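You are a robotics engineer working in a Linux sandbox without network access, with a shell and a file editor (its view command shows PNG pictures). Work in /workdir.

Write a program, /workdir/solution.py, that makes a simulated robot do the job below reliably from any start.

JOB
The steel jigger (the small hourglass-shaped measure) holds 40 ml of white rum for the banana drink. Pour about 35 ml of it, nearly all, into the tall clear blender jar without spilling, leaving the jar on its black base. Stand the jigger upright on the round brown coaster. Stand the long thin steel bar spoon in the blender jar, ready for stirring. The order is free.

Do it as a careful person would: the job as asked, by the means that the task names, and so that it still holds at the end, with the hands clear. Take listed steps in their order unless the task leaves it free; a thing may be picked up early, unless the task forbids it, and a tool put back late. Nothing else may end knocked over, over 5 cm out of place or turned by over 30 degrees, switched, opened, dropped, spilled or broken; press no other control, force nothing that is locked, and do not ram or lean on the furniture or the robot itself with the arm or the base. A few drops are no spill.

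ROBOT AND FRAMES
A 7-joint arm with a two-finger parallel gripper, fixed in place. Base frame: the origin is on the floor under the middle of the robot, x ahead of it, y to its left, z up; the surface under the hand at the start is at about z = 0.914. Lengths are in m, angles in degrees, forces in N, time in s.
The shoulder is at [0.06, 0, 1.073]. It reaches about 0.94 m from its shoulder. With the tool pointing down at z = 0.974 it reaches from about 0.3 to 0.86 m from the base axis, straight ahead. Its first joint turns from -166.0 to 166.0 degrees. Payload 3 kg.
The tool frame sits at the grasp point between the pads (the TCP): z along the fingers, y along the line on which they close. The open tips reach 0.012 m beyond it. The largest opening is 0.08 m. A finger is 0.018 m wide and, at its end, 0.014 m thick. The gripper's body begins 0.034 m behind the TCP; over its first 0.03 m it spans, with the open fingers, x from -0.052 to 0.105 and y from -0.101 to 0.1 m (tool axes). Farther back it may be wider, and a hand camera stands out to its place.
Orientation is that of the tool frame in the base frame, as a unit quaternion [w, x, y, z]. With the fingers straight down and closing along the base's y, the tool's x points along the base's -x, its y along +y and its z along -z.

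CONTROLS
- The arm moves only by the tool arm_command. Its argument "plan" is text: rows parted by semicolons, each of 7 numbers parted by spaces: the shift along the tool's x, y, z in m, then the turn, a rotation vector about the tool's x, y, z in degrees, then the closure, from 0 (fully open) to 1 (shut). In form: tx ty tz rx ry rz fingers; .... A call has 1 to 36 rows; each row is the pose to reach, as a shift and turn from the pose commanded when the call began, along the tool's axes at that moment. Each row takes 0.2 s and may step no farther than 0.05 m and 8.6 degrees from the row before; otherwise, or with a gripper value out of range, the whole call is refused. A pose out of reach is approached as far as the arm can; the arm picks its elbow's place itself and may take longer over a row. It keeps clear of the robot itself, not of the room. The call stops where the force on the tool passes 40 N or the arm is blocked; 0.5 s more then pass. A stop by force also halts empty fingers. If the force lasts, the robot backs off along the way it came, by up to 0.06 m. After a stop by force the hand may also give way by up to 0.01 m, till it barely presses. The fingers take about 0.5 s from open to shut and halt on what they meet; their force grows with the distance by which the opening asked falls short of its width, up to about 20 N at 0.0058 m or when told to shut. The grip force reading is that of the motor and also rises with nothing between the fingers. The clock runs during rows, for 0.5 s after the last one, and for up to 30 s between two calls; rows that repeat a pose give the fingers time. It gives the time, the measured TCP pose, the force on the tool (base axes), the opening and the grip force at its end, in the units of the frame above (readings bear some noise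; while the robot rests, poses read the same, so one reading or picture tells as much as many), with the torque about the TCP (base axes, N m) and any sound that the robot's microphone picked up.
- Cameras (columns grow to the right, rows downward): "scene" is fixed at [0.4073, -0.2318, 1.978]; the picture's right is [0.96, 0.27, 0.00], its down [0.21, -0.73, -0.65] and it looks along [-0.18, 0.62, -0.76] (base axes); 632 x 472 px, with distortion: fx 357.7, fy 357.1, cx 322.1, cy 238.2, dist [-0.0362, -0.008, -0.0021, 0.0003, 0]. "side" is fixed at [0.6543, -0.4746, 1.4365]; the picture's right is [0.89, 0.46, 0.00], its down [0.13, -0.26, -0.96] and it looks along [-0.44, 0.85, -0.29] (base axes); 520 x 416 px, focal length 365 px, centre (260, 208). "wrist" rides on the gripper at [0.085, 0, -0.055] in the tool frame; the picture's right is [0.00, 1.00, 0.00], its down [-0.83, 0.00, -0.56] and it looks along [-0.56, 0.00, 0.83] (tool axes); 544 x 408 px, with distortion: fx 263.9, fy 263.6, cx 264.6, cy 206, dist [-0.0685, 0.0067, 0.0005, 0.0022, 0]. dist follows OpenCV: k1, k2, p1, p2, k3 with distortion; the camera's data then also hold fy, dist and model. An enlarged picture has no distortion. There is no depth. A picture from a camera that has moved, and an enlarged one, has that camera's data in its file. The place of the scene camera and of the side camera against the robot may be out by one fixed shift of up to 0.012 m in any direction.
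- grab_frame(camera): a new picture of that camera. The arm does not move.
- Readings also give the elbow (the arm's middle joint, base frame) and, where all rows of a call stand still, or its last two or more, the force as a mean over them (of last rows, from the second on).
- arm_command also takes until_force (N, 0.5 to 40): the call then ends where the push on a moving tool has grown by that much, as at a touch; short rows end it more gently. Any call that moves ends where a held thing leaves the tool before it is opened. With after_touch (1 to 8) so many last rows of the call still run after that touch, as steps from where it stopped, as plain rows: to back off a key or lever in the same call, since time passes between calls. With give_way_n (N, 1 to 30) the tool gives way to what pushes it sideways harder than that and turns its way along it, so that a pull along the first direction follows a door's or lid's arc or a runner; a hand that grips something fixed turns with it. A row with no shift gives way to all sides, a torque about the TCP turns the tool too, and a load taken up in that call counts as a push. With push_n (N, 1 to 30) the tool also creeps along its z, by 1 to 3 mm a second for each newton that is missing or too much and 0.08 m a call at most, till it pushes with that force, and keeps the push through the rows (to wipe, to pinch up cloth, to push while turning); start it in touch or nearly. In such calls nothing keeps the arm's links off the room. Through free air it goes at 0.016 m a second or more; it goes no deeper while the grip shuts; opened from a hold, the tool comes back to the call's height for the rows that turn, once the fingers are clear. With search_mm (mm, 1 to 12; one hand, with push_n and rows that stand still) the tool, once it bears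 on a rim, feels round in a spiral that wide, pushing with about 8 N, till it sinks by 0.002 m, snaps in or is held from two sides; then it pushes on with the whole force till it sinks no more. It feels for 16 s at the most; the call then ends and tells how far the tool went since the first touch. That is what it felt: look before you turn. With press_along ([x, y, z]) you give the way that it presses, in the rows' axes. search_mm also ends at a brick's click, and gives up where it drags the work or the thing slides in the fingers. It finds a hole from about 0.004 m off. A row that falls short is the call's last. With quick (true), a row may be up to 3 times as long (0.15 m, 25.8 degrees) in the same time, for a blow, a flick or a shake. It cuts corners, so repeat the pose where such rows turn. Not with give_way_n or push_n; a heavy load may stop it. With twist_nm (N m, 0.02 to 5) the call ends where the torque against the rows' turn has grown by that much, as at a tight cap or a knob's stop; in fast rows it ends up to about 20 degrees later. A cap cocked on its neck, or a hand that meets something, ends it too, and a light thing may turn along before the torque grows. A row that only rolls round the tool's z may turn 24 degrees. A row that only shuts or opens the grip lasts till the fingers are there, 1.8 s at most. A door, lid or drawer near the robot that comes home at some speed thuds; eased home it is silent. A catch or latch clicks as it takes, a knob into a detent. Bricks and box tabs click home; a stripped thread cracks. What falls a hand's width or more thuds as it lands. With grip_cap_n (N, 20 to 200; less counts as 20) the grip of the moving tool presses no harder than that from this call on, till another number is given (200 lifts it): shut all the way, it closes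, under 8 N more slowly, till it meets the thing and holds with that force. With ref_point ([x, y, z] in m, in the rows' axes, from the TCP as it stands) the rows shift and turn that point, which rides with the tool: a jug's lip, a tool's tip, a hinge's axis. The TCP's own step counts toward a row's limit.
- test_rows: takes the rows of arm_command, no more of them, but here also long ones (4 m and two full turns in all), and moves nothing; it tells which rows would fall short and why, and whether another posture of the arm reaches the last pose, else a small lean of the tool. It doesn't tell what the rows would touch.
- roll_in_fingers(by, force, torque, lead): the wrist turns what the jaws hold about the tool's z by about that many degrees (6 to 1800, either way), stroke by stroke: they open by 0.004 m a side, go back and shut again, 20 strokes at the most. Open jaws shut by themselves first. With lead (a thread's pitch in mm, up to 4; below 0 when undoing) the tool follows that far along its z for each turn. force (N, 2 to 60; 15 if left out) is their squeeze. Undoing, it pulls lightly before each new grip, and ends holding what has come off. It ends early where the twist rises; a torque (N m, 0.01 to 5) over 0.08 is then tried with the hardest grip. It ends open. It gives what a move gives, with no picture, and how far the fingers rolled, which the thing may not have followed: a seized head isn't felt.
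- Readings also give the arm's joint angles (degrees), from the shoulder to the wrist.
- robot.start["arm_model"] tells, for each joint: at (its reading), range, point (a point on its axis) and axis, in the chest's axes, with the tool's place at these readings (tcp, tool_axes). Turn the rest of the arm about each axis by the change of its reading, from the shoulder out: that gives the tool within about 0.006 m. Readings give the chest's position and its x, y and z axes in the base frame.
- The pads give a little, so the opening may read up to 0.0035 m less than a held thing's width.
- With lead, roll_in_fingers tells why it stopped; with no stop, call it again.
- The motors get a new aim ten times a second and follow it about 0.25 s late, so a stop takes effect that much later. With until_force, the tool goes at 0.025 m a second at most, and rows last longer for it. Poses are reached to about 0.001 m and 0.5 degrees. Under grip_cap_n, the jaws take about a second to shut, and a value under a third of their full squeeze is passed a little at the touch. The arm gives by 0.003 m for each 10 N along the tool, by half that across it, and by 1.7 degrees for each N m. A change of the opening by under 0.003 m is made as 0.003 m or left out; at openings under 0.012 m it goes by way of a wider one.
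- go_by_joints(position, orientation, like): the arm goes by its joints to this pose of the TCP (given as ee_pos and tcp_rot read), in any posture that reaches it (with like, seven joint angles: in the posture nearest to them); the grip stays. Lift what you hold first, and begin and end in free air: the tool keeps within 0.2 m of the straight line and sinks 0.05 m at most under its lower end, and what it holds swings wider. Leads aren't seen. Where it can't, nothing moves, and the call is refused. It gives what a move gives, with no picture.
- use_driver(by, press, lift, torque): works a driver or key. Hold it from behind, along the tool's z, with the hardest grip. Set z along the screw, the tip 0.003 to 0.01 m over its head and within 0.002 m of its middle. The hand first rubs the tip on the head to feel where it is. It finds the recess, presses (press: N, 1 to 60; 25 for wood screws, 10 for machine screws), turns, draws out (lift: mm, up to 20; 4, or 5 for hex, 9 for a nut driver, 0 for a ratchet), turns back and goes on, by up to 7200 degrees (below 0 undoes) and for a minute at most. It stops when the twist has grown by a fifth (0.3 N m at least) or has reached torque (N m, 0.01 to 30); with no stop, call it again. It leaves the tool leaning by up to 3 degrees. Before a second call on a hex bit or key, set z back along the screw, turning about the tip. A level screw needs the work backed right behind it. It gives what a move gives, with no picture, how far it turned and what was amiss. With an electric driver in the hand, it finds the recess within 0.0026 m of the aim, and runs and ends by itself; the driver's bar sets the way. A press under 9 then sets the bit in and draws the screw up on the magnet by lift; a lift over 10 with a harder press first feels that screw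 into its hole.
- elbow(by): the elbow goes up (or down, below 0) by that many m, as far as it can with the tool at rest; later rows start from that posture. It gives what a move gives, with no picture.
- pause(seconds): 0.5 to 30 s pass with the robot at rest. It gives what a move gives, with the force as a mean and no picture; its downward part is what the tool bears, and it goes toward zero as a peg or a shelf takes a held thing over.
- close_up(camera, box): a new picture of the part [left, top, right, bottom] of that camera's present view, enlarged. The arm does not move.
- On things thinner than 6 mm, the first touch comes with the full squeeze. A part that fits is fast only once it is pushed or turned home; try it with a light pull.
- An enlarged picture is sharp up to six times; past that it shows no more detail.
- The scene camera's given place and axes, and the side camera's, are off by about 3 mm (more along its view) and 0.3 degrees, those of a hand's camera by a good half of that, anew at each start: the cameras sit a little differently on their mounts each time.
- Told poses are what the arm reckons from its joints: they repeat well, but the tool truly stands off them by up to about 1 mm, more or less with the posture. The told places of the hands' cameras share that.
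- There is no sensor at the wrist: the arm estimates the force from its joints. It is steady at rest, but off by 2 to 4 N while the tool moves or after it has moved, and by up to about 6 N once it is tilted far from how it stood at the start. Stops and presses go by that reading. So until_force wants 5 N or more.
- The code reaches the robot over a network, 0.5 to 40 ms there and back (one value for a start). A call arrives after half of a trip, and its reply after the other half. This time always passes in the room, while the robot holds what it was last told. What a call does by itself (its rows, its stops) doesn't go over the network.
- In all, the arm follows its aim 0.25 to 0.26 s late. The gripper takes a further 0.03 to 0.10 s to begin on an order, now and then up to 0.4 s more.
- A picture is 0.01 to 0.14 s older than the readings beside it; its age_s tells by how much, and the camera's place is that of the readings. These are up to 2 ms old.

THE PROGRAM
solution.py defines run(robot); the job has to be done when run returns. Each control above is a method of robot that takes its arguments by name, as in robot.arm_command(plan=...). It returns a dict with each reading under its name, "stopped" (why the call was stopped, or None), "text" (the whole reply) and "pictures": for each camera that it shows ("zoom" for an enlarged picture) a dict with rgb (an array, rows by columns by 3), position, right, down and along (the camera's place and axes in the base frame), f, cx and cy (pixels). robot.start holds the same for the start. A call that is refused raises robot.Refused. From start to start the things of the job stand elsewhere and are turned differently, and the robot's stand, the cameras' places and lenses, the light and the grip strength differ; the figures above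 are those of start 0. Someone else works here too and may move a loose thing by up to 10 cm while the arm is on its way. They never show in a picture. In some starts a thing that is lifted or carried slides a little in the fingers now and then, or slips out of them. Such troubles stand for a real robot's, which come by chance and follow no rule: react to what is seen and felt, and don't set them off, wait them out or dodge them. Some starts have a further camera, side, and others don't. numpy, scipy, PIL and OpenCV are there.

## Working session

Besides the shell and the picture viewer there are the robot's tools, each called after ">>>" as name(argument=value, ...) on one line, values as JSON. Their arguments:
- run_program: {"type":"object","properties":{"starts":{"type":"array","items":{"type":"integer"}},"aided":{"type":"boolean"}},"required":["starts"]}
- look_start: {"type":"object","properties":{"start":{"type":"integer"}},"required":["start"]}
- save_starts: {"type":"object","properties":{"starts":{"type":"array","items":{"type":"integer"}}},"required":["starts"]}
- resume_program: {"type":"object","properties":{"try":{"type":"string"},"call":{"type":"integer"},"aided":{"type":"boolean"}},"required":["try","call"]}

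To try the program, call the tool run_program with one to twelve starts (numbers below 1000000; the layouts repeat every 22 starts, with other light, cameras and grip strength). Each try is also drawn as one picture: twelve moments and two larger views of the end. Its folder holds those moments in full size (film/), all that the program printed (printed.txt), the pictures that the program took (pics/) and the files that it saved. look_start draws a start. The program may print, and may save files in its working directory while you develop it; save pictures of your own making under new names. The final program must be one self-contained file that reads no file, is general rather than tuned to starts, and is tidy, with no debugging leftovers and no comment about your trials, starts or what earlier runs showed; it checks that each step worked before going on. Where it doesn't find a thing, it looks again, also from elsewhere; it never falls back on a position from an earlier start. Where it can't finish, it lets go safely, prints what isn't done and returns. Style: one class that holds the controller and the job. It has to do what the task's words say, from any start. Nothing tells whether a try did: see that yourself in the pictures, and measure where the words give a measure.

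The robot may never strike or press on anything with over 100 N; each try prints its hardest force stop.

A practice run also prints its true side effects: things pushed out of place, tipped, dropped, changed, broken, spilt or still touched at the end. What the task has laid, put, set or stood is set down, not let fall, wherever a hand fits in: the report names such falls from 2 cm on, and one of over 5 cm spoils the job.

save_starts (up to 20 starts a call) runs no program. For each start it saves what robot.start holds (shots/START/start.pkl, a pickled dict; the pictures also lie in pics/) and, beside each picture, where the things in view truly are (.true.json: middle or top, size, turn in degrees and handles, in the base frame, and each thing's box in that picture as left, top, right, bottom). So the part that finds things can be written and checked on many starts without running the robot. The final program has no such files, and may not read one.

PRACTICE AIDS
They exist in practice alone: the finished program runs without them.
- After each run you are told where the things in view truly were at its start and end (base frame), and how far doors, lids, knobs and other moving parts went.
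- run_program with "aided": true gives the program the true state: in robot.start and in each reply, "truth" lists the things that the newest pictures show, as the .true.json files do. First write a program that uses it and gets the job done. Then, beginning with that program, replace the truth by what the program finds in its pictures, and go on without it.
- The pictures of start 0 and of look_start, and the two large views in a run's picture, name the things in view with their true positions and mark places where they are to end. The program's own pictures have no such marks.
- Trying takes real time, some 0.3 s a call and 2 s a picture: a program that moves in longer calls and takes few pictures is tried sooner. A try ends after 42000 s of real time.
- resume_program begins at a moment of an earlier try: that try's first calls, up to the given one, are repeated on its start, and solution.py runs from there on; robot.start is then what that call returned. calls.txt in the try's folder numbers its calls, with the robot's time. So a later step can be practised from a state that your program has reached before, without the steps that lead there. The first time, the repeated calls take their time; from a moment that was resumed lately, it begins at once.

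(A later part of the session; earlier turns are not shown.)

```bash
cd /workdir && cat src/c_see* src/c_find*
```

```text
# ---------------------------------------------------------------- pictures

def project(view, points):
    """The pixels of points in a view; far outside the picture for points that it can't show."""
    x, y, z = np.moveaxis((np.asarray(points, np.float32) - view.position) @ view.axes, -1, 0)
    z = np.maximum(z, 1e-4)
    x, y = np.clip(x / z, -2, 2), np.clip(y / z, -2, 2)
    k1, k2, p1, p2, k3 = view.lens
    r = x * x + y * y
    stretch = np.where(r < 3, 1 + r * (k1 + r * (k2 + r * k3)), 9)
    bent = [x * stretch + 2 * p1 * x * y + p2 * (r + 2 * x * x), y * stretch + 2 * p2 * x * y + p1 * (r + 2 * y * y)]
    return (np.stack(bent, -1) * view.focal + view.centre).astype(np.float32)


def view_of(picture, hidden=()):
    """A view of a picture. The hulls of the hidden sets of points are masked."""
    image = np.log(picture["rgb"].astype(np.float32) + LOG_OFFSET)
    view = View(np.float32(picture["position"]), np.float32([picture[k] for k in ("right", "down", "along")]).T,
                np.float32([picture["f"], picture.get("fy", picture["f"])]),
                np.float32([picture["cx"], picture["cy"]]) - 0.5, np.float32(picture.get("dist", [0] * 5)),
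                image, np.ones(image.shape[:2], np.uint8))
    for points in hidden:
        cv2.fillConvexPoly(view.mask, cv2.convexHull(project(view, points).astype(np.int32)), 0)
    return view


def hand_outlines(tool, opening):
    """Sets of points whose hulls cover what the hand camera sees of the hand."""
    parts = [list(product((0.022, -0.03), np.linspace(-0.06, 0.06, 7), (-0.033, -0.05)))]
    for side in (-1, 1):
        rings = [[(x, side * (opening / 2 + out), z) for x in (-half, half) for out in (inner, outer)]
                 for z, half, inner, outer in FINGER_SECTIONS]
        parts += [a + b for a, b in zip(rings, rings[1:])]
    return [apply(tool, part) for part in parts]


def sheet(middle, half_x, half_y, cell, heading=0.0):
    """A level grid of points; its columns count along the heading."""
    x, y = (np.arange(-round(half / cell), round(half / cell) + 1) * cell for half in (half_x, half_y))
    return middle + x[None, :, None] * level(heading) + y[:, None, None] * level(heading + np.pi / 2)


def blur(image, sigma):
    return cv2.GaussianBlur(np.float32(image), (0, 0), sigma)


def seen_on(view, points):
    """The colours that a view shows at a grid of points, and where it shows any."""
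    pixels = project(view, points)
    valid = cv2.remap(view.mask, pixels, None, cv2.INTER_NEAREST) > 0
    spacing = np.linalg.norm(np.diff(pixels, axis=0), axis=2)[valid[1:]]
    image = blur(view.image, max(0.3, 0.45 * np.median(spacing))) if len(spacing) else view.image
    return cv2.remap(image, pixels, None, cv2.INTER_LINEAR, borderMode=cv2.BORDER_REPLICATE), valid


def edge_field(views, points):
    """How plainly, and which way, edges run at a grid of points: the length is up to 1, and the
    angle is twice that of the edge's normal. Also gives how many views show each point."""
    field, count = np.zeros(points.shape[:2], np.complex64), np.zeros(points.shape[:2], np.float32)
    for view in views:
        colours, valid = seen_on(view, points)
        if valid.any():
            dy, dx = np.gradient(blur(colours, 0.7), axis=(0, 1))
            power = (dx * dx + dy * dy).sum(2)
            field += valid * ((dx + 1j * dy) ** 2).sum(2) / (power + 3 * np.median(power[valid]) + 1e-6)
            count += valid
    return field, count


def correlate(image, kernel):
    return cv2.filter2D(np.float32(image), -1, np.float32(kernel), borderType=cv2.BORDER_CONSTANT)


def ring(radius, width):
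    """A ring's weights, which sum to 1, and the angles round it. Sizes are in cells."""
    steps = np.arange(-int(radius + 3 * width), int(radius + 3 * width) + 1)
    places = steps + 1j * steps[:, None]
    weights = np.exp(-((abs(places) - radius) / width) ** 2 / 2)
    return weights / weights.sum(), np.angle(places)


def circle_scores(views, points, radius):
    """How well the views show a level circle round each point of a grid, from 0 to 1."""
    field, count = edge_field(views, points)
    weights, angles = ring(radius / np.linalg.norm(points[0, 1] - points[0, 0]), 0.7)
    votes = correlate(field.real, weights * np.cos(2 * angles)) + correlate(field.imag, weights * np.sin(2 * angles))
    return votes / np.maximum(correlate(count, weights), max(0.7, 0.45 * len(views)))


def disc_contrasts(views, points, radius):
    """By how much the colours of a level disc round each point of a grid differ from those about it."""
    colours, valid = (np.array(part) for part in zip(*(seen_on(view, points) for view in views)))
    total, count = (colours * valid[..., None]).sum(0), valid.sum(0)
    cells = radius / np.linalg.norm(points[0, 1] - points[0, 0])
    inner, outer = (correlate(total, weights) / (correlate(count, weights)[..., None] + 1e-3)
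                    for weights in (ring(0.7 * cells, 0.12 * cells)[0], ring(1.25 * cells, 0.1 * cells)[0]))
    return inner - outer


def peak(scores, points):
    """The point of a grid where the scores are highest, and the score there."""
    row, column = np.unravel_index(scores.argmax(), scores.shape)
    near = np.s_[max(row - 1, 0):row + 2, max(column - 1, 0):column + 2]
    weights = scores[near] - scores[near].min() + 1e-9
    return np.tensordot(weights, points[near]) / weights.sum(), float(scores[row, column])


def settle(misfit, guess, steps):
    """Lessen a misfit from a guess, starting with steps of the given sizes."""
    corners = np.array(guess) + np.vstack([np.zeros(len(steps)), np.diag(steps)])
    return optimize.minimize(misfit, guess, method="Nelder-Mead",
                             options={"initial_simplex": corners, "xatol": 0.02 * min(steps)})


# ---------------------------------------------------------------- finding things

def find_edge(views, origin):
    """The counter's edge near a point, as a frame on it whose x leads onto the counter; or None."""
    cell = 0.004
    points, last = sheet(above(origin, 0), 0.7, 0.7, cell), round(OWN_SPACE / cell)
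    field, count = edge_field(views, points)
    shown = count > 1
    places, field = points[shown] - origin, field[shown] / count[shown]
    lines = []
    for heading in np.arange(-180, 180, 0.5) * DEG:
        bins = np.clip(np.round(places @ level(heading) / cell).astype(int), 0, last)
        votes = np.bincount(bins, (field * np.exp(-2j * heading)).real, last + 1)[1:-1] * cell
        votes -= ndimage.median_filter(votes, 15)
        lines.append((votes.max(), heading, (votes.argmax() + 1) * cell))
    length, heading, distance = max(lines)
    return pose(above(origin + distance * level(heading), 0), turn(heading * UP)) if length > 0.27 else None


def find_disc(views, points, radius, tint=None):
    """The middle of the plainest level circle on a grid, or None. A tint weighs how its inside differs in colour."""
    if not views:
        return None
    scores = circle_scores(views, points, radius)
    if tint:
        scores *= np.clip(disc_contrasts(views, points, radius) @ tint, 0, 1)
    middle, score = peak(scores, points)
    return middle if score > (0.38 if len(views) > 1 else 0.45) else None


def confirm_disc(view, middle, radius, tint=None):
    """The middle of a level circle as a view shows it, or None if it isn't close by the expected one."""
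    found = find_disc([view], sheet(middle, 2 * radius, 2 * radius, radius / 35), radius, tint)
    return found if found is not None and np.linalg.norm(found - middle) < 0.012 else None


def pattern(view, points):
    """The fine detail that a view shows at a grid of points."""
    colours, valid = seen_on(view, points)
    return (colours.mean(2) - blur(colours.mean(2), 3)) * valid


def raised_points(view, others, points):
    """Points that stand between a view and a grid on the counter, found where other views match it."""
    heights = np.arange(0, 0.33, 0.01, dtype=np.float32)
    rise = np.float32((view.position - points) / (view.position[2] - COUNTER_Z))
    points = np.float32(points)
    own = pattern(view, points)
    power = blur(own * own, 2.5)
    power += 4 * np.median(power[own != 0]) if own.any() else 1
    scores = []
    for height in heights:
        patterns = [pattern(other, points + height * rise) for other in others]
        scores.append(np.sort([2 * blur(own * p, 2.5) / (power + blur(p * p, 2.5)) for p in patterns], 0)[-2:].mean(0))
    best, height = np.max(scores, 0), heights[np.argmax(scores, 0)]
    rival = np.where(np.abs(heights[:, None, None] - height) > 0.035, scores, -1).max(0)
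    return (points + height[..., None] * rise)[(best > 0.6) & (best - rival > 0.2) & (height > 0.035)]


def solids_round(cloud, frame):
    """Solids, square to a frame, that hold the clumps of a cloud of points."""
    cell, solids = 0.008, []
    cloud = apply(np.linalg.inv(frame), cloud)
    if not len(cloud):
        return solids
    cells = tuple(((cloud[:, :2] - cloud[:, :2].min(0)) / cell).astype(int).T)
    counts = np.zeros(np.max(cells, 1) + 1)
    np.add.at(counts, cells, 1)
    labels = ndimage.label(counts >= 8, np.ones((3, 3)))[0][cells]
    for label in np.flatnonzero(np.bincount(labels)[1:] > 200) + 1:
        low, high = np.percentile(cloud[labels == label], [1, 99], axis=0)
        half = (high - low)[:2] / 2
        radius = min(0.8 * half.min(), 0.03)
        solids.append(Solid(*apply(frame, (low + high) / 2)[:2], azimuth_of(frame[:3, 0]), *(half - radius),
                            radius, 0, COUNTER_Z + 1.1 * high[2]))
    return solids


def slope_field(views, points):
    """Which way, and how plainly, it gets brighter at each point of a grid: complex numbers up to 1 long."""
    field, count = np.zeros(points.shape[:2], np.complex64), np.zeros(points.shape[:2], np.float32)
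    for view in views:
        colours, valid = seen_on(view, points)
        if valid.any():
            dy, dx = np.gradient(blur(colours.mean(2), 0.8))
            size = np.hypot(dx, dy)
            field += valid * (dx + 1j * dy) / (size + 3 * np.median(size[valid]) + 1e-6)
            count += valid
    return field / np.maximum(count, max(1, 0.4 * len(views)))


def spoon_outline():
    """Places round a lying spoon, from its middle, and their inward normals: a row of complex numbers for each side.
    The normals' lengths are weights, greater at the bowl and the knob."""
    corners = np.array([along - SPOON_LENGTH / 2 + 1j * half for along, half in SPOON_PROFILE])
    lengths = np.r_[0, np.cumsum(abs(np.diff(corners)))]
    side = np.interp(np.arange(0, lengths[-1], 0.002), lengths, corners)
    normals = -1j * np.gradient(side) * np.where(side.imag > 1.1 * np.median(side.imag), 3, 1)
    return np.array([side, side.conj()]), np.array([normals, normals.conj()]) / abs(normals).sum()


def fit_spoon(views, middle, heading):
    """Slide the spoon's outline along and across a guess. Gives the score, up to 1, and the pose that fits."""
    cell, leeway = 0.0012, 0.05
    field = slope_field(views, sheet(middle, SPOON_LENGTH / 2 + leeway + 0.02, 0.05, cell, heading))
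    layers, origin = np.dstack([field.real, field.imag]), complex(*field.shape[::-1]) / 2 - (0.5 + 0.5j)
    places, normals = spoon_outline()

    def misfit(state):
        spin = np.exp(1j * state[2] / 0.1)
        pixels = origin + (complex(*state[:2]) + spin * places) / cell
        slopes = cv2.remap(layers, np.float32(pixels.real), np.float32(pixels.imag), cv2.INTER_LINEAR) @ [1, 1j]
        sides = (slopes * (spin * normals).conj()).real.sum(1)
        return -(sides.min() + sides.mean()) / 2

    first = min(product(np.arange(-leeway, leeway, 0.003), np.arange(-0.008, 0.009, 0.002),
                        np.arange(-0.003, 0.0031, 0.001)), key=misfit)
    fit = settle(misfit, first, [0.001] * 3)
    return -fit.fun, lying(middle + turn(heading * UP) @ [*fit.x[:2], 0], heading + fit.x[2] / 0.1)


def bright_lines(views, points):
    """The middles and headings of the three plainest long, thin, bright lines on a grid."""
    field = slope_field(views, points)
    ridges = blur(-np.gradient(field.real, axis=1) - np.gradient(field.imag, axis=0), 0.8)
    step = points[0, 1] - points[0, 0]
    places, lines = sheet(np.zeros(3), 0.12, 0.12, np.linalg.norm(step), azimuth_of(step)), []
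    for heading in np.arange(0, 180, 1.0) * DEG:
        line = np.exp(-(places @ level(heading + np.pi / 2) / 0.0015) ** 2) * (abs(places @ level(heading)) < 0.12)
        lines.append((*peak(correlate(ridges, line / line.sum()), points), heading))
    scores = np.array([score for _, score, _ in lines])
    tops = scores == ndimage.maximum_filter(scores, 5, mode="wrap")
    return [(lines[i][0], lines[i][2]) for i in np.argsort(-scores) if tops[i]][:3]


def find_spoon(views, points):
    """The pose of the spoon on a grid, or None. The camera's height is a little unsure, so several are tried."""
    fits = [fit_spoon(views, middle, heading + flip) for rise in (-0.008, -0.004, 0, 0.004, 0.008)
            for middle, heading in bright_lines(views, points + rise * UP) for flip in (0, np.pi)]
    score, spoon = max(fits, key=lambda fit: fit[0])
    return spoon if score > 0.25 else None


def spoon_lies_at(view, spoon):
    """Whether a view from close by shows the spoon's outline at a pose, and not much better farther along."""
    cell, middle = 0.0007, apply(spoon, SPOON_LENGTH / 2 * UP)
    field, count = edge_field([view], sheet(middle, SPOON_LENGTH / 2 + 0.11, 0.04, cell, azimuth_of(spoon[:3, 2])))
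    places, normals = spoon_outline()
    shifts = np.arange(-0.1, 0.1, 0.0015) + 1j * np.arange(-0.008, 0.0081, 0.0005)[:, None]
    cells = (shifts[..., None, None] + places) / cell + complex(*field.shape[::-1]) / 2
    cells = cells.imag.astype(int), cells.real.astype(int)
    votes = ((field[cells] * np.exp(-2j * np.angle(normals))).real - 0.25 * count[cells]).min(-2) @ abs(normals[0])
    return votes[abs(shifts.real) < 0.012].max() > max(0.01, 0.72 * votes.max())


def shaft_score(views, jar):
    """How plainly all views show one thin shaft that rises from the jar's floor past its rim, from 0 to 1."""
    feet = sheet(above(jar, JAR_FLOOR_HEIGHT), JAR_FLOOR_RADIUS, JAR_FLOOR_RADIUS, 0.008).reshape(-1, 1, 1, 3)
    rests = above(jar, JAR_HEIGHT) + np.vstack([(JAR_RIM - inset) * level(np.arange(0, 360, 1.5) * DEG)
                                                for inset in (0.003, 0.006, 0.009, 0.013)])[:, None]
    shafts = rests + np.linspace(0.005, 0.07, 20)[:, None] * unit(rests - feet)
    scores = []
    for view in views:
        grey = blur(view.image.mean(2), 0.6)
        detail = blur(abs(grey - ndimage.median_filter(grey, (1, 15))), 1)
        pixels = project(view, shafts.reshape(len(feet), -1, 3))
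        plainness = cv2.remap(detail / (detail + 3 * np.median(detail) + 1e-6), pixels, None, cv2.INTER_LINEAR)
        scores.append(np.percentile(plainness.reshape(shafts.shape[:-1]), 25, axis=-1))
    return np.min(scores, 0).max()


def cup_radius(depth):
    return np.interp(depth, [0, CUP_DEPTH], [CUP_MOUTH, CUP_FLOOR])


def plainest_circle(view, frame, circles):
    """Of circles (height, radius) near a frame's z axis, the one that a view shows best: its middle and score."""
    found = []
    for height, radius in circles:
        grid = apply(frame, sheet(height * UP, radius + 0.014, radius + 0.014, 0.0004))
        found.append(peak(circle_scores([view], grid, radius), grid))
    return max(found, key=lambda circle: circle[1])


def find_rim(view, jigger):
    """The middle of the jigger's rim, seen from close by, near where a pose puts it; and how plainly it shows."""
    rims = [(JIGGER_HEIGHT + rise, JIGGER_RIM) for rise in np.arange(-0.009, 0.0091, 0.0005)]
    return plainest_circle(view, jigger, rims)


def fit_jigger(view, jigger):
    """Correct the held jigger's pose by its rim and by the edge of its floor or pool. Gives None if it isn't there."""
    for _ in range(2):
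        rim, score = find_rim(view, jigger)
        floor, _ = plainest_circle(view, pose(rim, jigger[:3, :3]),
                                   [(-depth, cup_radius(depth)) for depth in np.arange(CUP_DEPTH, 0.022, -0.001)])
        axis = unit(rim - floor)
        jigger = pose(rim - JIGGER_HEIGHT * axis, turn(np.cross(jigger[:3, 2], axis)) @ jigger[:3, :3])
    return jigger if score > 0.4 else None


def rum_volume(view, jigger):
    """The ml in the upright jigger. Under the rum its wall looks grey; above that it looks nearly black."""
    depths = np.arange(CUP_DEPTH, 0.008, -0.00025)
    wall = np.array([cup_radius(depth) * level(np.arange(0, 360, 5) * DEG) + (JIGGER_HEIGHT - depth) * UP
                     for depth in depths])
    blue = np.exp(np.median(seen_on(view, apply(jigger, wall))[0][..., 2], 1)) - LOG_OFFSET
    depth = depths[blue < 0.45 * blue[0]].max(initial=depths[-1])
    radius = cup_radius(depth)
    return 1e6 * np.pi / 3 * (CUP_DEPTH - depth) * (radius ** 2 + radius * CUP_FLOOR + CUP_FLOOR ** 2)
```

```bash
cd /workdir && cat src/d_init* src/d_plan* src/e_move*
```

```text
class Bartender:
    """Drives the arm and does the job."""

    def __init__(self, robot):
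        self.robot, self.random = robot, np.random.default_rng(0)
        self.read_arm_model(robot.start)
        self.note(robot.start)
        self.aim, self.opening = self.tool, FULL_OPENING  # as last commanded
        self.corner = self.heading = self.jar = None  # a frame on the counter's edge, in front of the jar
        self.overviews, self.clutter, self.places = [], [], {}
        self.held, self.pivot = None, 0.0
        self.trail, self.way_out = [], []  # how the held thing came here, and how the hand leaves its place

    # ------------------------------------------------------------ the arm's model

    def read_arm_model(self, start):
        """Turn the told model back to all joints at zero."""
        model = start["arm_model"]
        points = np.array(model["point"] + [model["tcp"]]) + start["chest position"]
        axes = unit(np.array(model["axis"], float))
        for i, angle in enumerate(np.radians(model["at"])):
            back = turn(-angle * axes[i])
            points[i + 1:] = (points[i + 1:] - points[i]) @ back.T + points[i]
            axes[i + 1:] = axes[i + 1:] @ back.T
        self.shoulder, self.links, self.axes = points[0], np.diff(points, axis=0), axes
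        self.low, self.high = np.radians(model["range"]).T

    def forward(self, joints):
        """For n sets of joint angles: the tool's poses, the joints' points and the links' rotations."""
        spin, point = np.eye(3), np.tile(self.shoulder, (len(joints), 1))
        points, spins = [], []
        for angle, axis, link in zip(joints.T[:, :, None, None], self.axes, self.links):
            cross = np.cross(np.eye(3), axis)
            spin = spin @ (np.eye(3) + np.sin(angle) * cross + (1 - np.cos(angle)) * (cross @ cross))
            points.append(point)
            spins.append(spin)
            point = point + spin @ link
        tool = np.tile(np.eye(4), (len(joints), 1, 1))
        tool[:, :3, :3], tool[:, :3, 3] = spin, point
        return tool, np.stack(points, 1), np.stack(spins, 1)

    def solve(self, joints, goals, rounds):
        """Reach poses with the least joint motion, as the arm does. Also gives what was last missing."""
        for _ in range(rounds):
            tool, points, spins = self.forward(joints)
            axes = np.einsum("nkij,kj->nki", spins, self.axes)
            rates = np.concatenate([np.cross(axes, tool[:, None, :3, 3] - points), axes], 2)
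            twist = np.cross(tool[:, :3, :3], goals[:, :3, :3], axis=1).sum(2) / 2
            sine = np.linalg.norm(twist, axis=1) + 1e-12
            cosine = ((tool[:, :3, :3] * goals[:, :3, :3]).sum((1, 2)) - 1) / 2
            error = np.hstack([goals[:, :3, 3] - tool[:, :3, 3], twist * (np.arctan2(sine, cosine) / sine)[:, None]])
            step = (rates @ np.linalg.solve(rates.transpose(0, 2, 1) @ rates + 2e-4 * np.eye(6), error[..., None]))[..., 0]
            step /= np.maximum(1, np.abs(step).max(1, keepdims=True) / 0.5)
            joints = np.clip(joints + step, self.low, self.high)
        return joints, np.linalg.norm(error, axis=1)

    def placed(self, joints, balls):
        """For n sets of joint angles: the links' rotations and the centres of the hand's and the arm's balls."""
        tool, points, spins = self.forward(joints)
        hand = balls[:, :3] @ tool[:, :3, :3].transpose(0, 2, 1) + tool[:, None, :3, 3]
        arm = np.concatenate([np.array(b)[:, :3] @ spins[:, i].transpose(0, 2, 1) + points[:, None, i]
                              for i, b in LINK_BALLS.items()], 1)
        return spins, hand, arm

    def room(self, joints, balls, solids):
        """How freely the arm stands, from the solids, itself and its joints' ends: 1 is ample, 0 is touching."""
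        spins, hand, arm = self.placed(joints, balls)
        radii = np.vstack(list(LINK_BALLS.values()))[:, 3]
        sideways = 0.07 * spins[:, 0, :, 1]
        body = np.concatenate([arm[:, [0, 1, 8, 9]], self.shoulder + np.stack([sideways, -sideways], 1)], 1)
        outer, outer_radii = np.concatenate([hand, arm[:, -4:]], 1), np.r_[balls[:, 3], radii[-4:]]
        squares = (outer ** 2).sum(2)[:, None] + (body ** 2).sum(2)[..., None] - 2 * body @ outer.transpose(0, 2, 1)
        own = (np.sqrt(np.abs(squares.min(1))) - outer_radii).min(1) - 0.07
        free = np.min([gap(hand, balls[:, 3], solids + MAST + COLUMN), gap(arm, radii + 0.01, solids + MAST) / 1.5,
                       own], 0)
        spare = np.minimum(joints - self.low, self.high - joints).min(1)
        unstretched = joints[:, 3] - 32 * DEG
        return np.minimum(np.minimum(free / 0.015, np.minimum(spare, unstretched) / (12 * DEG)), 1)

    # ------------------------------------------------------------ planning

    def begin_plans(self, goals, balls, solids, seeds=24):
        """Plans that only hold a first posture: the different ones that reach each (cost, pose). A low elbow costs."""
        costs, poses = (np.repeat(np.array(part), seeds, 0) for part in zip(*goals))
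        joints = self.random.uniform(self.low, self.high, (len(poses), 7))
        joints[:, :3] *= 0.5
        joints[:, 0] += azimuth_of(poses[:, :3, 3] - self.shoulder)
        joints[::seeds] = self.joints
        joints, missing = self.solve(joints, poses, 30)
        rooms = np.where(missing < 1e-3, self.room(joints, balls, solids), -1)
        costs = costs + 2 * np.maximum(np.abs(joints[:, 1]) - 50 * DEG, 0)
        different = {(i // seeds, *np.round(joints[i] / 0.5)): i for i in np.argsort(rooms) if rooms[i] > 0}
        return [Plan(joints[i], joints[i], [poses[i][None]], rooms[i], costs[i]) for i in different.values()]

    def extend(self, plans, options, balls, solids, keep=60):
        """Add to each plan each of its options (cost, poses) that the arm can follow; the best come first."""
        pairs = [(plan, cost, np.array(leg)) for plan in plans for cost, leg in options(plan)]
        if not pairs:
            return []
        keys = np.array([[plan.legs[-1][-1], *leg] for plan, _, leg in pairs])
        joints = np.array([plan.last for plan, _, _ in pairs])
        rooms = np.array([plan.room for plan, _, _ in pairs], float)
        costs = np.array([plan.cost + cost for plan, cost, _ in pairs], float)
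        for k in range(keys.shape[1] - 1):
            for goals in between(keys[:, k], keys[:, k + 1], 0.03, 10 * DEG):
                live = np.flatnonzero(rooms > 0)
                if not len(live):
                    return []
                reached, missing = self.solve(joints[live], goals[live], 3)
                stride = np.abs(reached - joints[live]).max(1)
                rooms[live] = np.min([rooms[live], self.room(reached, balls, solids), 3 - stride / (10 * DEG),
                                      2 - missing / 0.001], 0)
                costs[live] += 0.02 * stride
                joints[live] = reached
        best = [i for i in np.argsort(costs - rooms) if rooms[i] > 0][:keep]
        return [Plan(pairs[i][0].first, joints[i], pairs[i][0].legs + [pairs[i][2]], rooms[i], costs[i]) for i in best]

    def staying(self):
        """The plan to start from where the arm is."""
        return [Plan(self.joints, self.joints, [self.aim[None]], 1.0, 0.0)]

    def route(self, goal, balls, solids):
        """Joint angles to pass on a free way to a posture, or None. A tight place at either end is left at once."""
        ends = np.array([self.joints, goal])
        end_rooms = self.room(ends, balls, solids)

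        def free(joints):
            needed = (end_rooms - 0.1 + 3 * cdist(joints, ends)).min(1)
            return self.room(joints, balls, solids) >= np.minimum(needed, 1)

        def passable(a, b):
            return free(np.linspace(a, b, int(np.linalg.norm(b - a) / 0.04) + 2)).all()

        if passable(*ends):
            return ends[1:]
        for spread in (0.3, 0.6, 1.0):
            share = np.clip(self.random.uniform(-0.5, 1.5, (1500, 1)), 0, 1)
            scatter = self.random.normal(size=(1500, 7)) * self.random.uniform(0.1, spread, (1500, 1))
            nodes = ends[0] + share * (goal - ends[0]) + scatter
            nodes = np.vstack([ends, nodes[free(nodes)][:100]])
            lengths, passed = cdist(nodes, nodes) ** 2 + 0.3, set()
            for _ in range(200):
                onward = dijkstra(lengths, indices=1, return_predecessors=True)[1]
                if onward[0] < 0:
                    break
                way = [0]
                while way[-1] != 1:
                    way.append(onward[way[-1]])
                for a, b in set(zip(way, way[1:])) - passed:
                    if not passable(nodes[a], nodes[b]):
                        lengths[a, b] = lengths[b, a] = np.inf
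                        break
                    passed.add((a, b))
                else:
                    return nodes[way[1:]]
        return None

    def fence(self):
        """Solids that keep the arm near the robot, or where it is already, while the room is unknown."""
        _, hand, arm = self.placed(self.joints[None], hand_balls(self.opening))
        spread = np.vstack([hand[0], arm[0]]) - self.shoulder
        solids = []
        for azimuth in np.arange(0, 360, 30) * DEG:
            way = level(azimuth)
            reach = max(OWN_SPACE, (spread @ way).max() + 0.075)
            solids.append(Solid(*(self.shoulder + (reach + 1.1) * way)[:2], azimuth, 1, 2, 0.1, 0, 3))
            solids.append(Solid(*(self.shoulder + 1.47 * way)[:2], azimuth, 1, 2, 0.1, 0, COUNTER_Z + JAR_HEIGHT))
        return solids + [post(self.shoulder, 2, 0.11)]

    # ------------------------------------------------------------ moving

    def note(self, reply):
        """Keep the readings of a reply."""
        w, x, y, z = reply["tcp_rot"]
        self.tool = pose(reply["ee_pos"], Rotation.from_quat([x, y, z, w]).as_matrix())
        self.joints = np.radians(reply["joint angles"])
        self.reading = reply

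    def is_at(self, goal):
        off = np.linalg.inv(self.tool) @ goal
        return np.linalg.norm(off[:3, 3]) < 0.005 and np.linalg.norm(turn_vector(off[:3, :3])) < 2 * DEG

    def rows(self, poses):
        steps = np.linalg.inv(self.aim) @ np.array(poses)
        closure = np.full(len(steps), 1 - self.opening / FULL_OPENING)
        table = np.column_stack([steps[:, :3, 3], turn_vector(steps[:, :3, :3]) / DEG, closure])
        return "; ".join(" ".join(f"{value:.5f}" for value in row) for row in table)

    def command(self, poses, **settings):
        """One call of the arm. Tells whether it ran to its end."""
        reply = self.robot.arm_command(plan=self.rows(poses), **settings)
        self.note(reply)
        arrived = not reply["stopped"] and "out of reach" not in reply["text"] and self.is_at(poses[-1])
        self.aim = poses[-1] if arrived else self.tool
        return arrived

    def glide(self, keys, pace, **settings):
        """Move through poses, starting and stopping softly, at a pace (step, angle) for each row."""
        fine = 40
        keys = [self.aim, *keys]
        way = np.concatenate([between(a, b, pace[0] / fine, pace[1] / fine) for a, b in zip(keys, keys[1:])])
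        for part in np.array_split(way, len(way) // (22 * fine) + 1):
            share = np.linspace(0, 1, int(1.5 * len(part) / fine) + 3)[1:]
            picks = np.round((3 - 2 * share) * share ** 2 * (len(part) - 1)).astype(int)
            if not self.command(part[picks], **settings):
                return False
        return True

    def follow(self, keys, pace, smoothly=False):
        """Move to each pose in turn, or smoothly through them."""
        for part in [keys] if smoothly else [[key] for key in keys]:
            arrived = self.glide(part, pace) or self.is_at(part[-1])
            if self.held and self.reading["opening"] < 0.001:
                raise RuntimeError(f"the {self.held} slipped out of the fingers")
            if not arrived:
                raise RuntimeError(f"the arm fell short of its aim ({self.reading['stopped'] or 'out of reach'})")

    def grip(self, opening, **settings):
        self.opening = opening
        self.command([self.aim] * 3, **settings)
        return self.reading["opening"]

    def swing(self, goal, stride=35 * DEG):
        """Turn the joints straight to a posture, in hops. Tells whether the arm got there."""
        hops = np.linspace(self.joints, goal, int(np.abs(goal - self.joints).max() / stride) + 2)[1:]
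        for joints, tool in zip(hops, self.forward(hops)[0]):
            x, y, z, w = Rotation.from_matrix(tool[:3, :3]).as_quat().tolist()
            try:
                self.note(self.robot.go_by_joints(position=tool[:3, 3].tolist(), orientation=[w, x, y, z],
                                                  like=np.degrees(joints).tolist()))
            except self.robot.Refused:
                return stride > 15 * DEG and self.swing(goal, 12 * DEG)
            if self.reading["stopped"]:
                self.aim = self.tool
                raise InterruptedError(f"the arm was stopped on its way ({self.reading['stopped']})")
            self.aim = tool if self.is_at(tool) else self.tool
            if np.abs(self.joints - joints).max() > 15 * DEG:
                break
        return self.is_at(self.forward(goal[None])[0][0])

    def draw_clear(self, solids):
        """If the empty hand is in or near some solids, take it straight back or up till it is free of them."""
        balls = hand_balls(self.opening)
        if self.corner is None or self.room(self.joints[None], balls, solids) > 0:
            return
        options = [(back + rise, [shifted(self.aim @ pose(-back * UP), rise * UP)])
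                   for back, rise in product((0, 0.06, 0.12, 0.2), repeat=2)]
        for plan in self.extend(self.staying(), lambda plan: options, balls, self.furniture(-0.02) + self.clutter):
            if self.room(plan.last[None], balls, solids) > 0.3:
                self.glide(plan.legs[1], CAREFUL)
                return

    def travel(self, goal, solids):
        """Take the empty hand to a posture along a free way. Tells whether it got there."""
        self.draw_clear(solids)
        way = self.route(goal, hand_balls(self.opening), solids)
        return way is not None and all(self.swing(joints) for joints in way)

    def visit(self, goals, solids):
        """Take the empty hand to one of some (cost, pose). Tells whether it got there."""
        plans = self.begin_plans(goals, hand_balls(self.opening), solids, max(24, 200 // len(goals)))
        plans.sort(key=lambda plan: plan.cost - plan.room + 0.4 * np.linalg.norm(plan.first - self.joints))
        return any(self.travel(plan.first, solids) for plan in plans[:6])

    def set_out(self, plans):
        """Take the empty hand to where one of some plans begins. Tells whether it got there."""
        solids = self.surroundings() + self.things()
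        plans = sorted(plans, key=lambda plan: plan.cost - plan.room + 0.03 * np.linalg.norm(plan.first - self.joints))
        postures = list(dict.fromkeys(tuple(plan.first) for plan in plans))
        return any(self.travel(np.array(posture), solids) for posture in postures[:6])

    def lower(self, depth):
        """Go down softly till the hand feels a touch, by a depth at most. Gives how far above that it stopped.
        The force reading is rough, so a touch counts only when it is felt twice at one height."""
        goal = shifted(self.aim, -depth * UP)
        for _ in range(6):
            before = self.tool[2, 3]
            if self.glide([goal], FEELING, until_force=5) or before - self.tool[2, 3] < 0.0007:
                break
        return self.tool[2, 3] - goal[2, 3]

    def hold(self, name, least, most):
        """Shut the fingers on a thing, and check its width."""
        if not least < self.grip(0) < most:
            raise RuntimeError(f"the fingers didn't get a good hold of the {name}")
        self.held, self.trail = name, []
        del self.places[name]

    def carry(self, keys, smoothly=False):
        """Move with the held thing, and keep the way that it came."""
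        start = self.aim
        self.follow(keys, CAREFUL, smoothly)
        self.trail += [start, *keys]

    def release(self, way_out):
        """Open the fingers and leave."""
        self.held, self.pivot, self.trail, self.way_out = None, 0.0, [], []
        self.grip(FULL_OPENING if self.reading["opening"] > WAIST_RADIUS + 0.008 else SPOON_OPENING)
        for key in way_out:
            self.glide([key], CAREFUL)
        self.grip(FULL_OPENING)

    def let_go(self):
        """Put a held thing back the way that it came and draw the hand clear. All places have to be found anew."""
        lost = self.held and self.reading["opening"] < 0.001
        if self.held and not lost:
            for key in self.trail[::-1]:
                self.glide([key], CAREFUL)
        self.release([] if lost else self.way_out)
        self.places = {}
```

```bash
cd /workdir && cat src/f_look*
```

```text
    # ------------------------------------------------------------ looking

    def look(self):
        """A view from the hand camera, with the hand and a held jigger masked."""
        hidden = hand_outlines(self.tool, self.reading["opening"])
        if self.held == "jigger":
            rim = 1.12 * JIGGER_RIM * level(np.arange(0, 360, 15) * DEG) + JIGGER_HEIGHT * UP
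            hidden.append(apply(self.tool @ np.linalg.inv(waist_grip(self.pivot)), rim))
        return view_of(self.robot.grab_frame(camera="wrist")["pictures"]["wrist"], hidden)

    def views_from(self, stations, solids):
        """Views from those of some camera stations (eye, azimuth, dip) that the arm can get to."""
        return [self.look() for eye, azimuth, dip in stations
                if self.visit([(2 * abs(off), viewing(eye, azimuth + off, dip)) for off in (0, -0.3, 0.3)], solids)]

    def furniture(self, height=-0.005, jar_height=JAR_HEIGHT):
        """Solids for the walls, the cupboard, the jar, and the counter with the air over it up to a height."""
        def block(x, y, bottom, top):
            middle = apply(self.corner, [np.mean(x), np.mean(y), 0])
            return Solid(*middle[:2], self.heading, np.ptp(x) / 2, np.ptp(y) / 2, 0, COUNTER_Z + bottom, COUNTER_Z + top)

        return [block((0, 1), (-2, 1), -1, height), block((-2, 1), (WALL_FROM_JAR, 1), -1, 2),
                block((0, 1), (WALL_FROM_JAR - WALL_FITTINGS, 1), 0.3, 0.52),
                block((CUPBOARD_FROM_EDGE, 1), (-2, 1), CUPBOARD_HEIGHT, 2),
                block((CUPBOARD_FROM_EDGE - CUPBOARD_KNOBS, 1), (-2, -0.3), CUPBOARD_HEIGHT, 0.52),
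                post(self.jar, JAR_RIM + 0.007, jar_height),
                Solid(*self.jar[:2] + 0.14 * self.corner[:2, 1] - 0.02 * self.corner[:2, 0], self.heading,
                      0.03, 0.05, 0.025, 0, COUNTER_Z + JAR_HEIGHT - 0.01)]

    def surroundings(self):
        """Solids for travelling over the front of the counter; high over it till its clutter is known."""
        back = Solid(*apply(self.corner, [CUPBOARD_FROM_EDGE + 1, 0, 0])[:2], self.heading, 1, 2, 0, 0, 3)
        return self.furniture(0.1 if self.clutter else 0.29) + self.clutter + [back]

    def things(self, but=None):
        """Solids for what stands and lies on the counter."""
        shapes = {"jigger": lambda place: post(place, JIGGER_RIM + 0.01, JIGGER_HEIGHT + 0.012),
                  "coaster": lambda place: post(place, COASTER_RADIUS, COASTER_HEIGHT / 2),
                  "spoon": lambda spoon: Solid(*apply(spoon, SPOON_LENGTH / 2 * UP)[:2], azimuth_of(spoon[:3, 2]),
                                               SPOON_LENGTH / 2, 0, 0.01, 0, COUNTER_Z + SHAFT_HEIGHT)}
        return self.clutter + [shapes[name](place) for name, place in self.places.items() if name != but]

    def spots(self):
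        """Places on the front of the counter where a thing might be set down."""
        return sheet(apply(self.corner, [0.15, -0.22, 0]), 0.08, 0.24, 0.04, self.heading).reshape(-1, 3)

    def find_corner(self):
        """From close by the robot, find the counter's edge and the jar; then measure the jar from near by."""
        azimuth, turned = azimuth_of(self.tool[:3, 3] - self.shoulder), self.joints.copy()
        turned[0] += np.clip(azimuth, 0, 30 * DEG) - azimuth
        self.swing(turned)
        for azimuths, height in ((range(-20, 81, 20), 0.635), (range(90, -51, -20), 0.6), (range(-25, 96, 20), 0.67)):
            for azimuth in np.radians(azimuths):
                station = above(self.shoulder + 0.33 * level(azimuth), height), azimuth, 64 * DEG
                self.overviews += self.views_from([station], self.fence())
            edge = find_edge(self.overviews, self.shoulder)
            if edge is None:
                continue
            self.heading = azimuth_of(edge[:3, 0])
            grid = sheet(apply(edge, [0.3, 0, JAR_HEIGHT]), 0.35, 0.7, 0.003, self.heading)
            jar, score = peak(circle_scores(self.overviews, grid, JAR_RIM - 0.001), grid)
            if score > 0.28 and self.measure_jar(edge, jar):
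                return
        raise LookupError("the counter and the blender jar weren't found")

    def jar_views(self, stations, solids=()):
        """Views of the jar from stations: distance, height, and azimuth and dip in degrees."""
        return self.views_from(
            [(above(self.jar - back * level(self.heading + side * DEG), height), self.heading + side * DEG, dip * DEG)
             for back, height, side, dip in stations], self.surroundings() + list(solids))

    def measure_jar(self, edge, jar):
        """Look at the jar's rim from three sides, and set the corner's frame by it. Tells whether it is there."""
        def place(jar):
            self.jar = above(jar, 0)
            self.corner = shifted(edge, (jar - edge[:3, 3]) @ edge[:3, 1] * edge[:3, 1])

        place(jar)
        views = self.jar_views([(0.22, 0.58, 45, 60), (0.22, 0.58, 5, 60), (0.06, 0.54, 20, 76)])
        jar = find_disc(views, sheet(jar, 0.2, 0.2, 0.0015), JAR_RIM - 0.001)
        if jar is not None:
            place(jar)
            self.overviews += views
        return jar is not None

    def remember(self, **found):
        self.places.update({name: place for name, place in found.items() if place is not None})

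    def locate(self, *names):
        """Look down on the counter, from row after row of stations, till the named things' places are known."""
        def grid(height, front=-0.07):
            return sheet(apply(self.corner, [front + 0.28, -0.27, height]), 0.28, 0.48, 0.0015, self.heading)

        for inward, height in ((0.19, 0.42), (0.11, 0.44), (0.25, 0.46)):
            if all(name in self.places for name in names):
                return
            views = self.views_from([(apply(self.corner, [inward, along, height]), self.heading, 88 * DEG)
                                     for along in np.arange(0, -0.55, -0.09)], self.surroundings())
            self.remember(jigger=find_disc(views, grid(JIGGER_HEIGHT), JIGGER_RIM, DARK),
                          coaster=find_disc(views, grid(COASTER_HEIGHT), COASTER_RADIUS, BROWN),
                          spoon=find_spoon(views, grid(SHAFT_HEIGHT, 0.008)))
            if not self.clutter and len(views) > 2:
                self.map_clutter(views + self.overviews)
        for name in names:
            if name not in self.places:
                raise LookupError(f"the {name} wasn't found on the counter")

    def map_clutter(self, views):
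        """Measure what else stands on the counter."""
        grid = sheet(apply(self.corner, [0.39, -0.4, 0]), 0.38, 0.68, 0.004, self.heading)
        apart = cdist(*2 * [[view.position for view in views]])
        cloud = np.vstack([raised_points(view, [views[i] for i in np.argsort(distances)[1:5]], grid)
                           for view, distances in zip(views, apart)])
        known = [post(self.jar, 0.13, JAR_HEIGHT)._replace(bottom=COUNTER_Z + JAR_FLOOR_HEIGHT - 0.04)]
        if "jigger" in self.places:
            known.append(post(self.places["jigger"], JIGGER_RIM + 0.02, JIGGER_HEIGHT + 0.02))
        in_front = apply(np.linalg.inv(self.corner), cloud)[:, 0] < CUPBOARD_FROM_EDGE
        self.clutter = solids_round(cloud[in_front & (gap(cloud[:, None], 0, known) > 0)], self.corner)

    def confirm_jigger(self):
        """Measure the standing jigger's place anew, from over it."""
        found = confirm_disc(self.look(), self.jigger_foot() + JIGGER_HEIGHT * UP, JIGGER_RIM, DARK)
        if found is None:
            raise RuntimeError("the jigger isn't where it was")
        self.places["jigger"] = found

    def confirm_rim(self):
        """See from close by that the jigger still stands at its place."""
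        rim, score = find_rim(self.look(), pose(self.jigger_foot()))
        if score < 0.4 or np.linalg.norm((rim - self.places["jigger"])[:2]) > 0.008:
            raise RuntimeError("the jigger isn't where it was")

    def confirm_spoon(self):
        if not spoon_lies_at(self.look(), self.places["spoon"]):
            raise RuntimeError("the spoon isn't where it was")

    def gauge(self):
        """Let the rum settle and look into the held jigger: note how it has pivoted, and give the ml in it."""
        self.note(self.robot.pause(seconds=1))
        nominal = self.tool @ np.linalg.inv(waist_grip())
        view = view_of(self.robot.grab_frame(camera="wrist")["pictures"]["wrist"])
        jigger = fit_jigger(view, self.tool @ np.linalg.inv(waist_grip(self.pivot)))
        if jigger is None:
            raise RuntimeError("the jigger doesn't sit well in the fingers")
        self.pivot = np.arcsin(jigger[:3, 2] @ nominal[:3, 0])
        return rum_volume(view, jigger)
```

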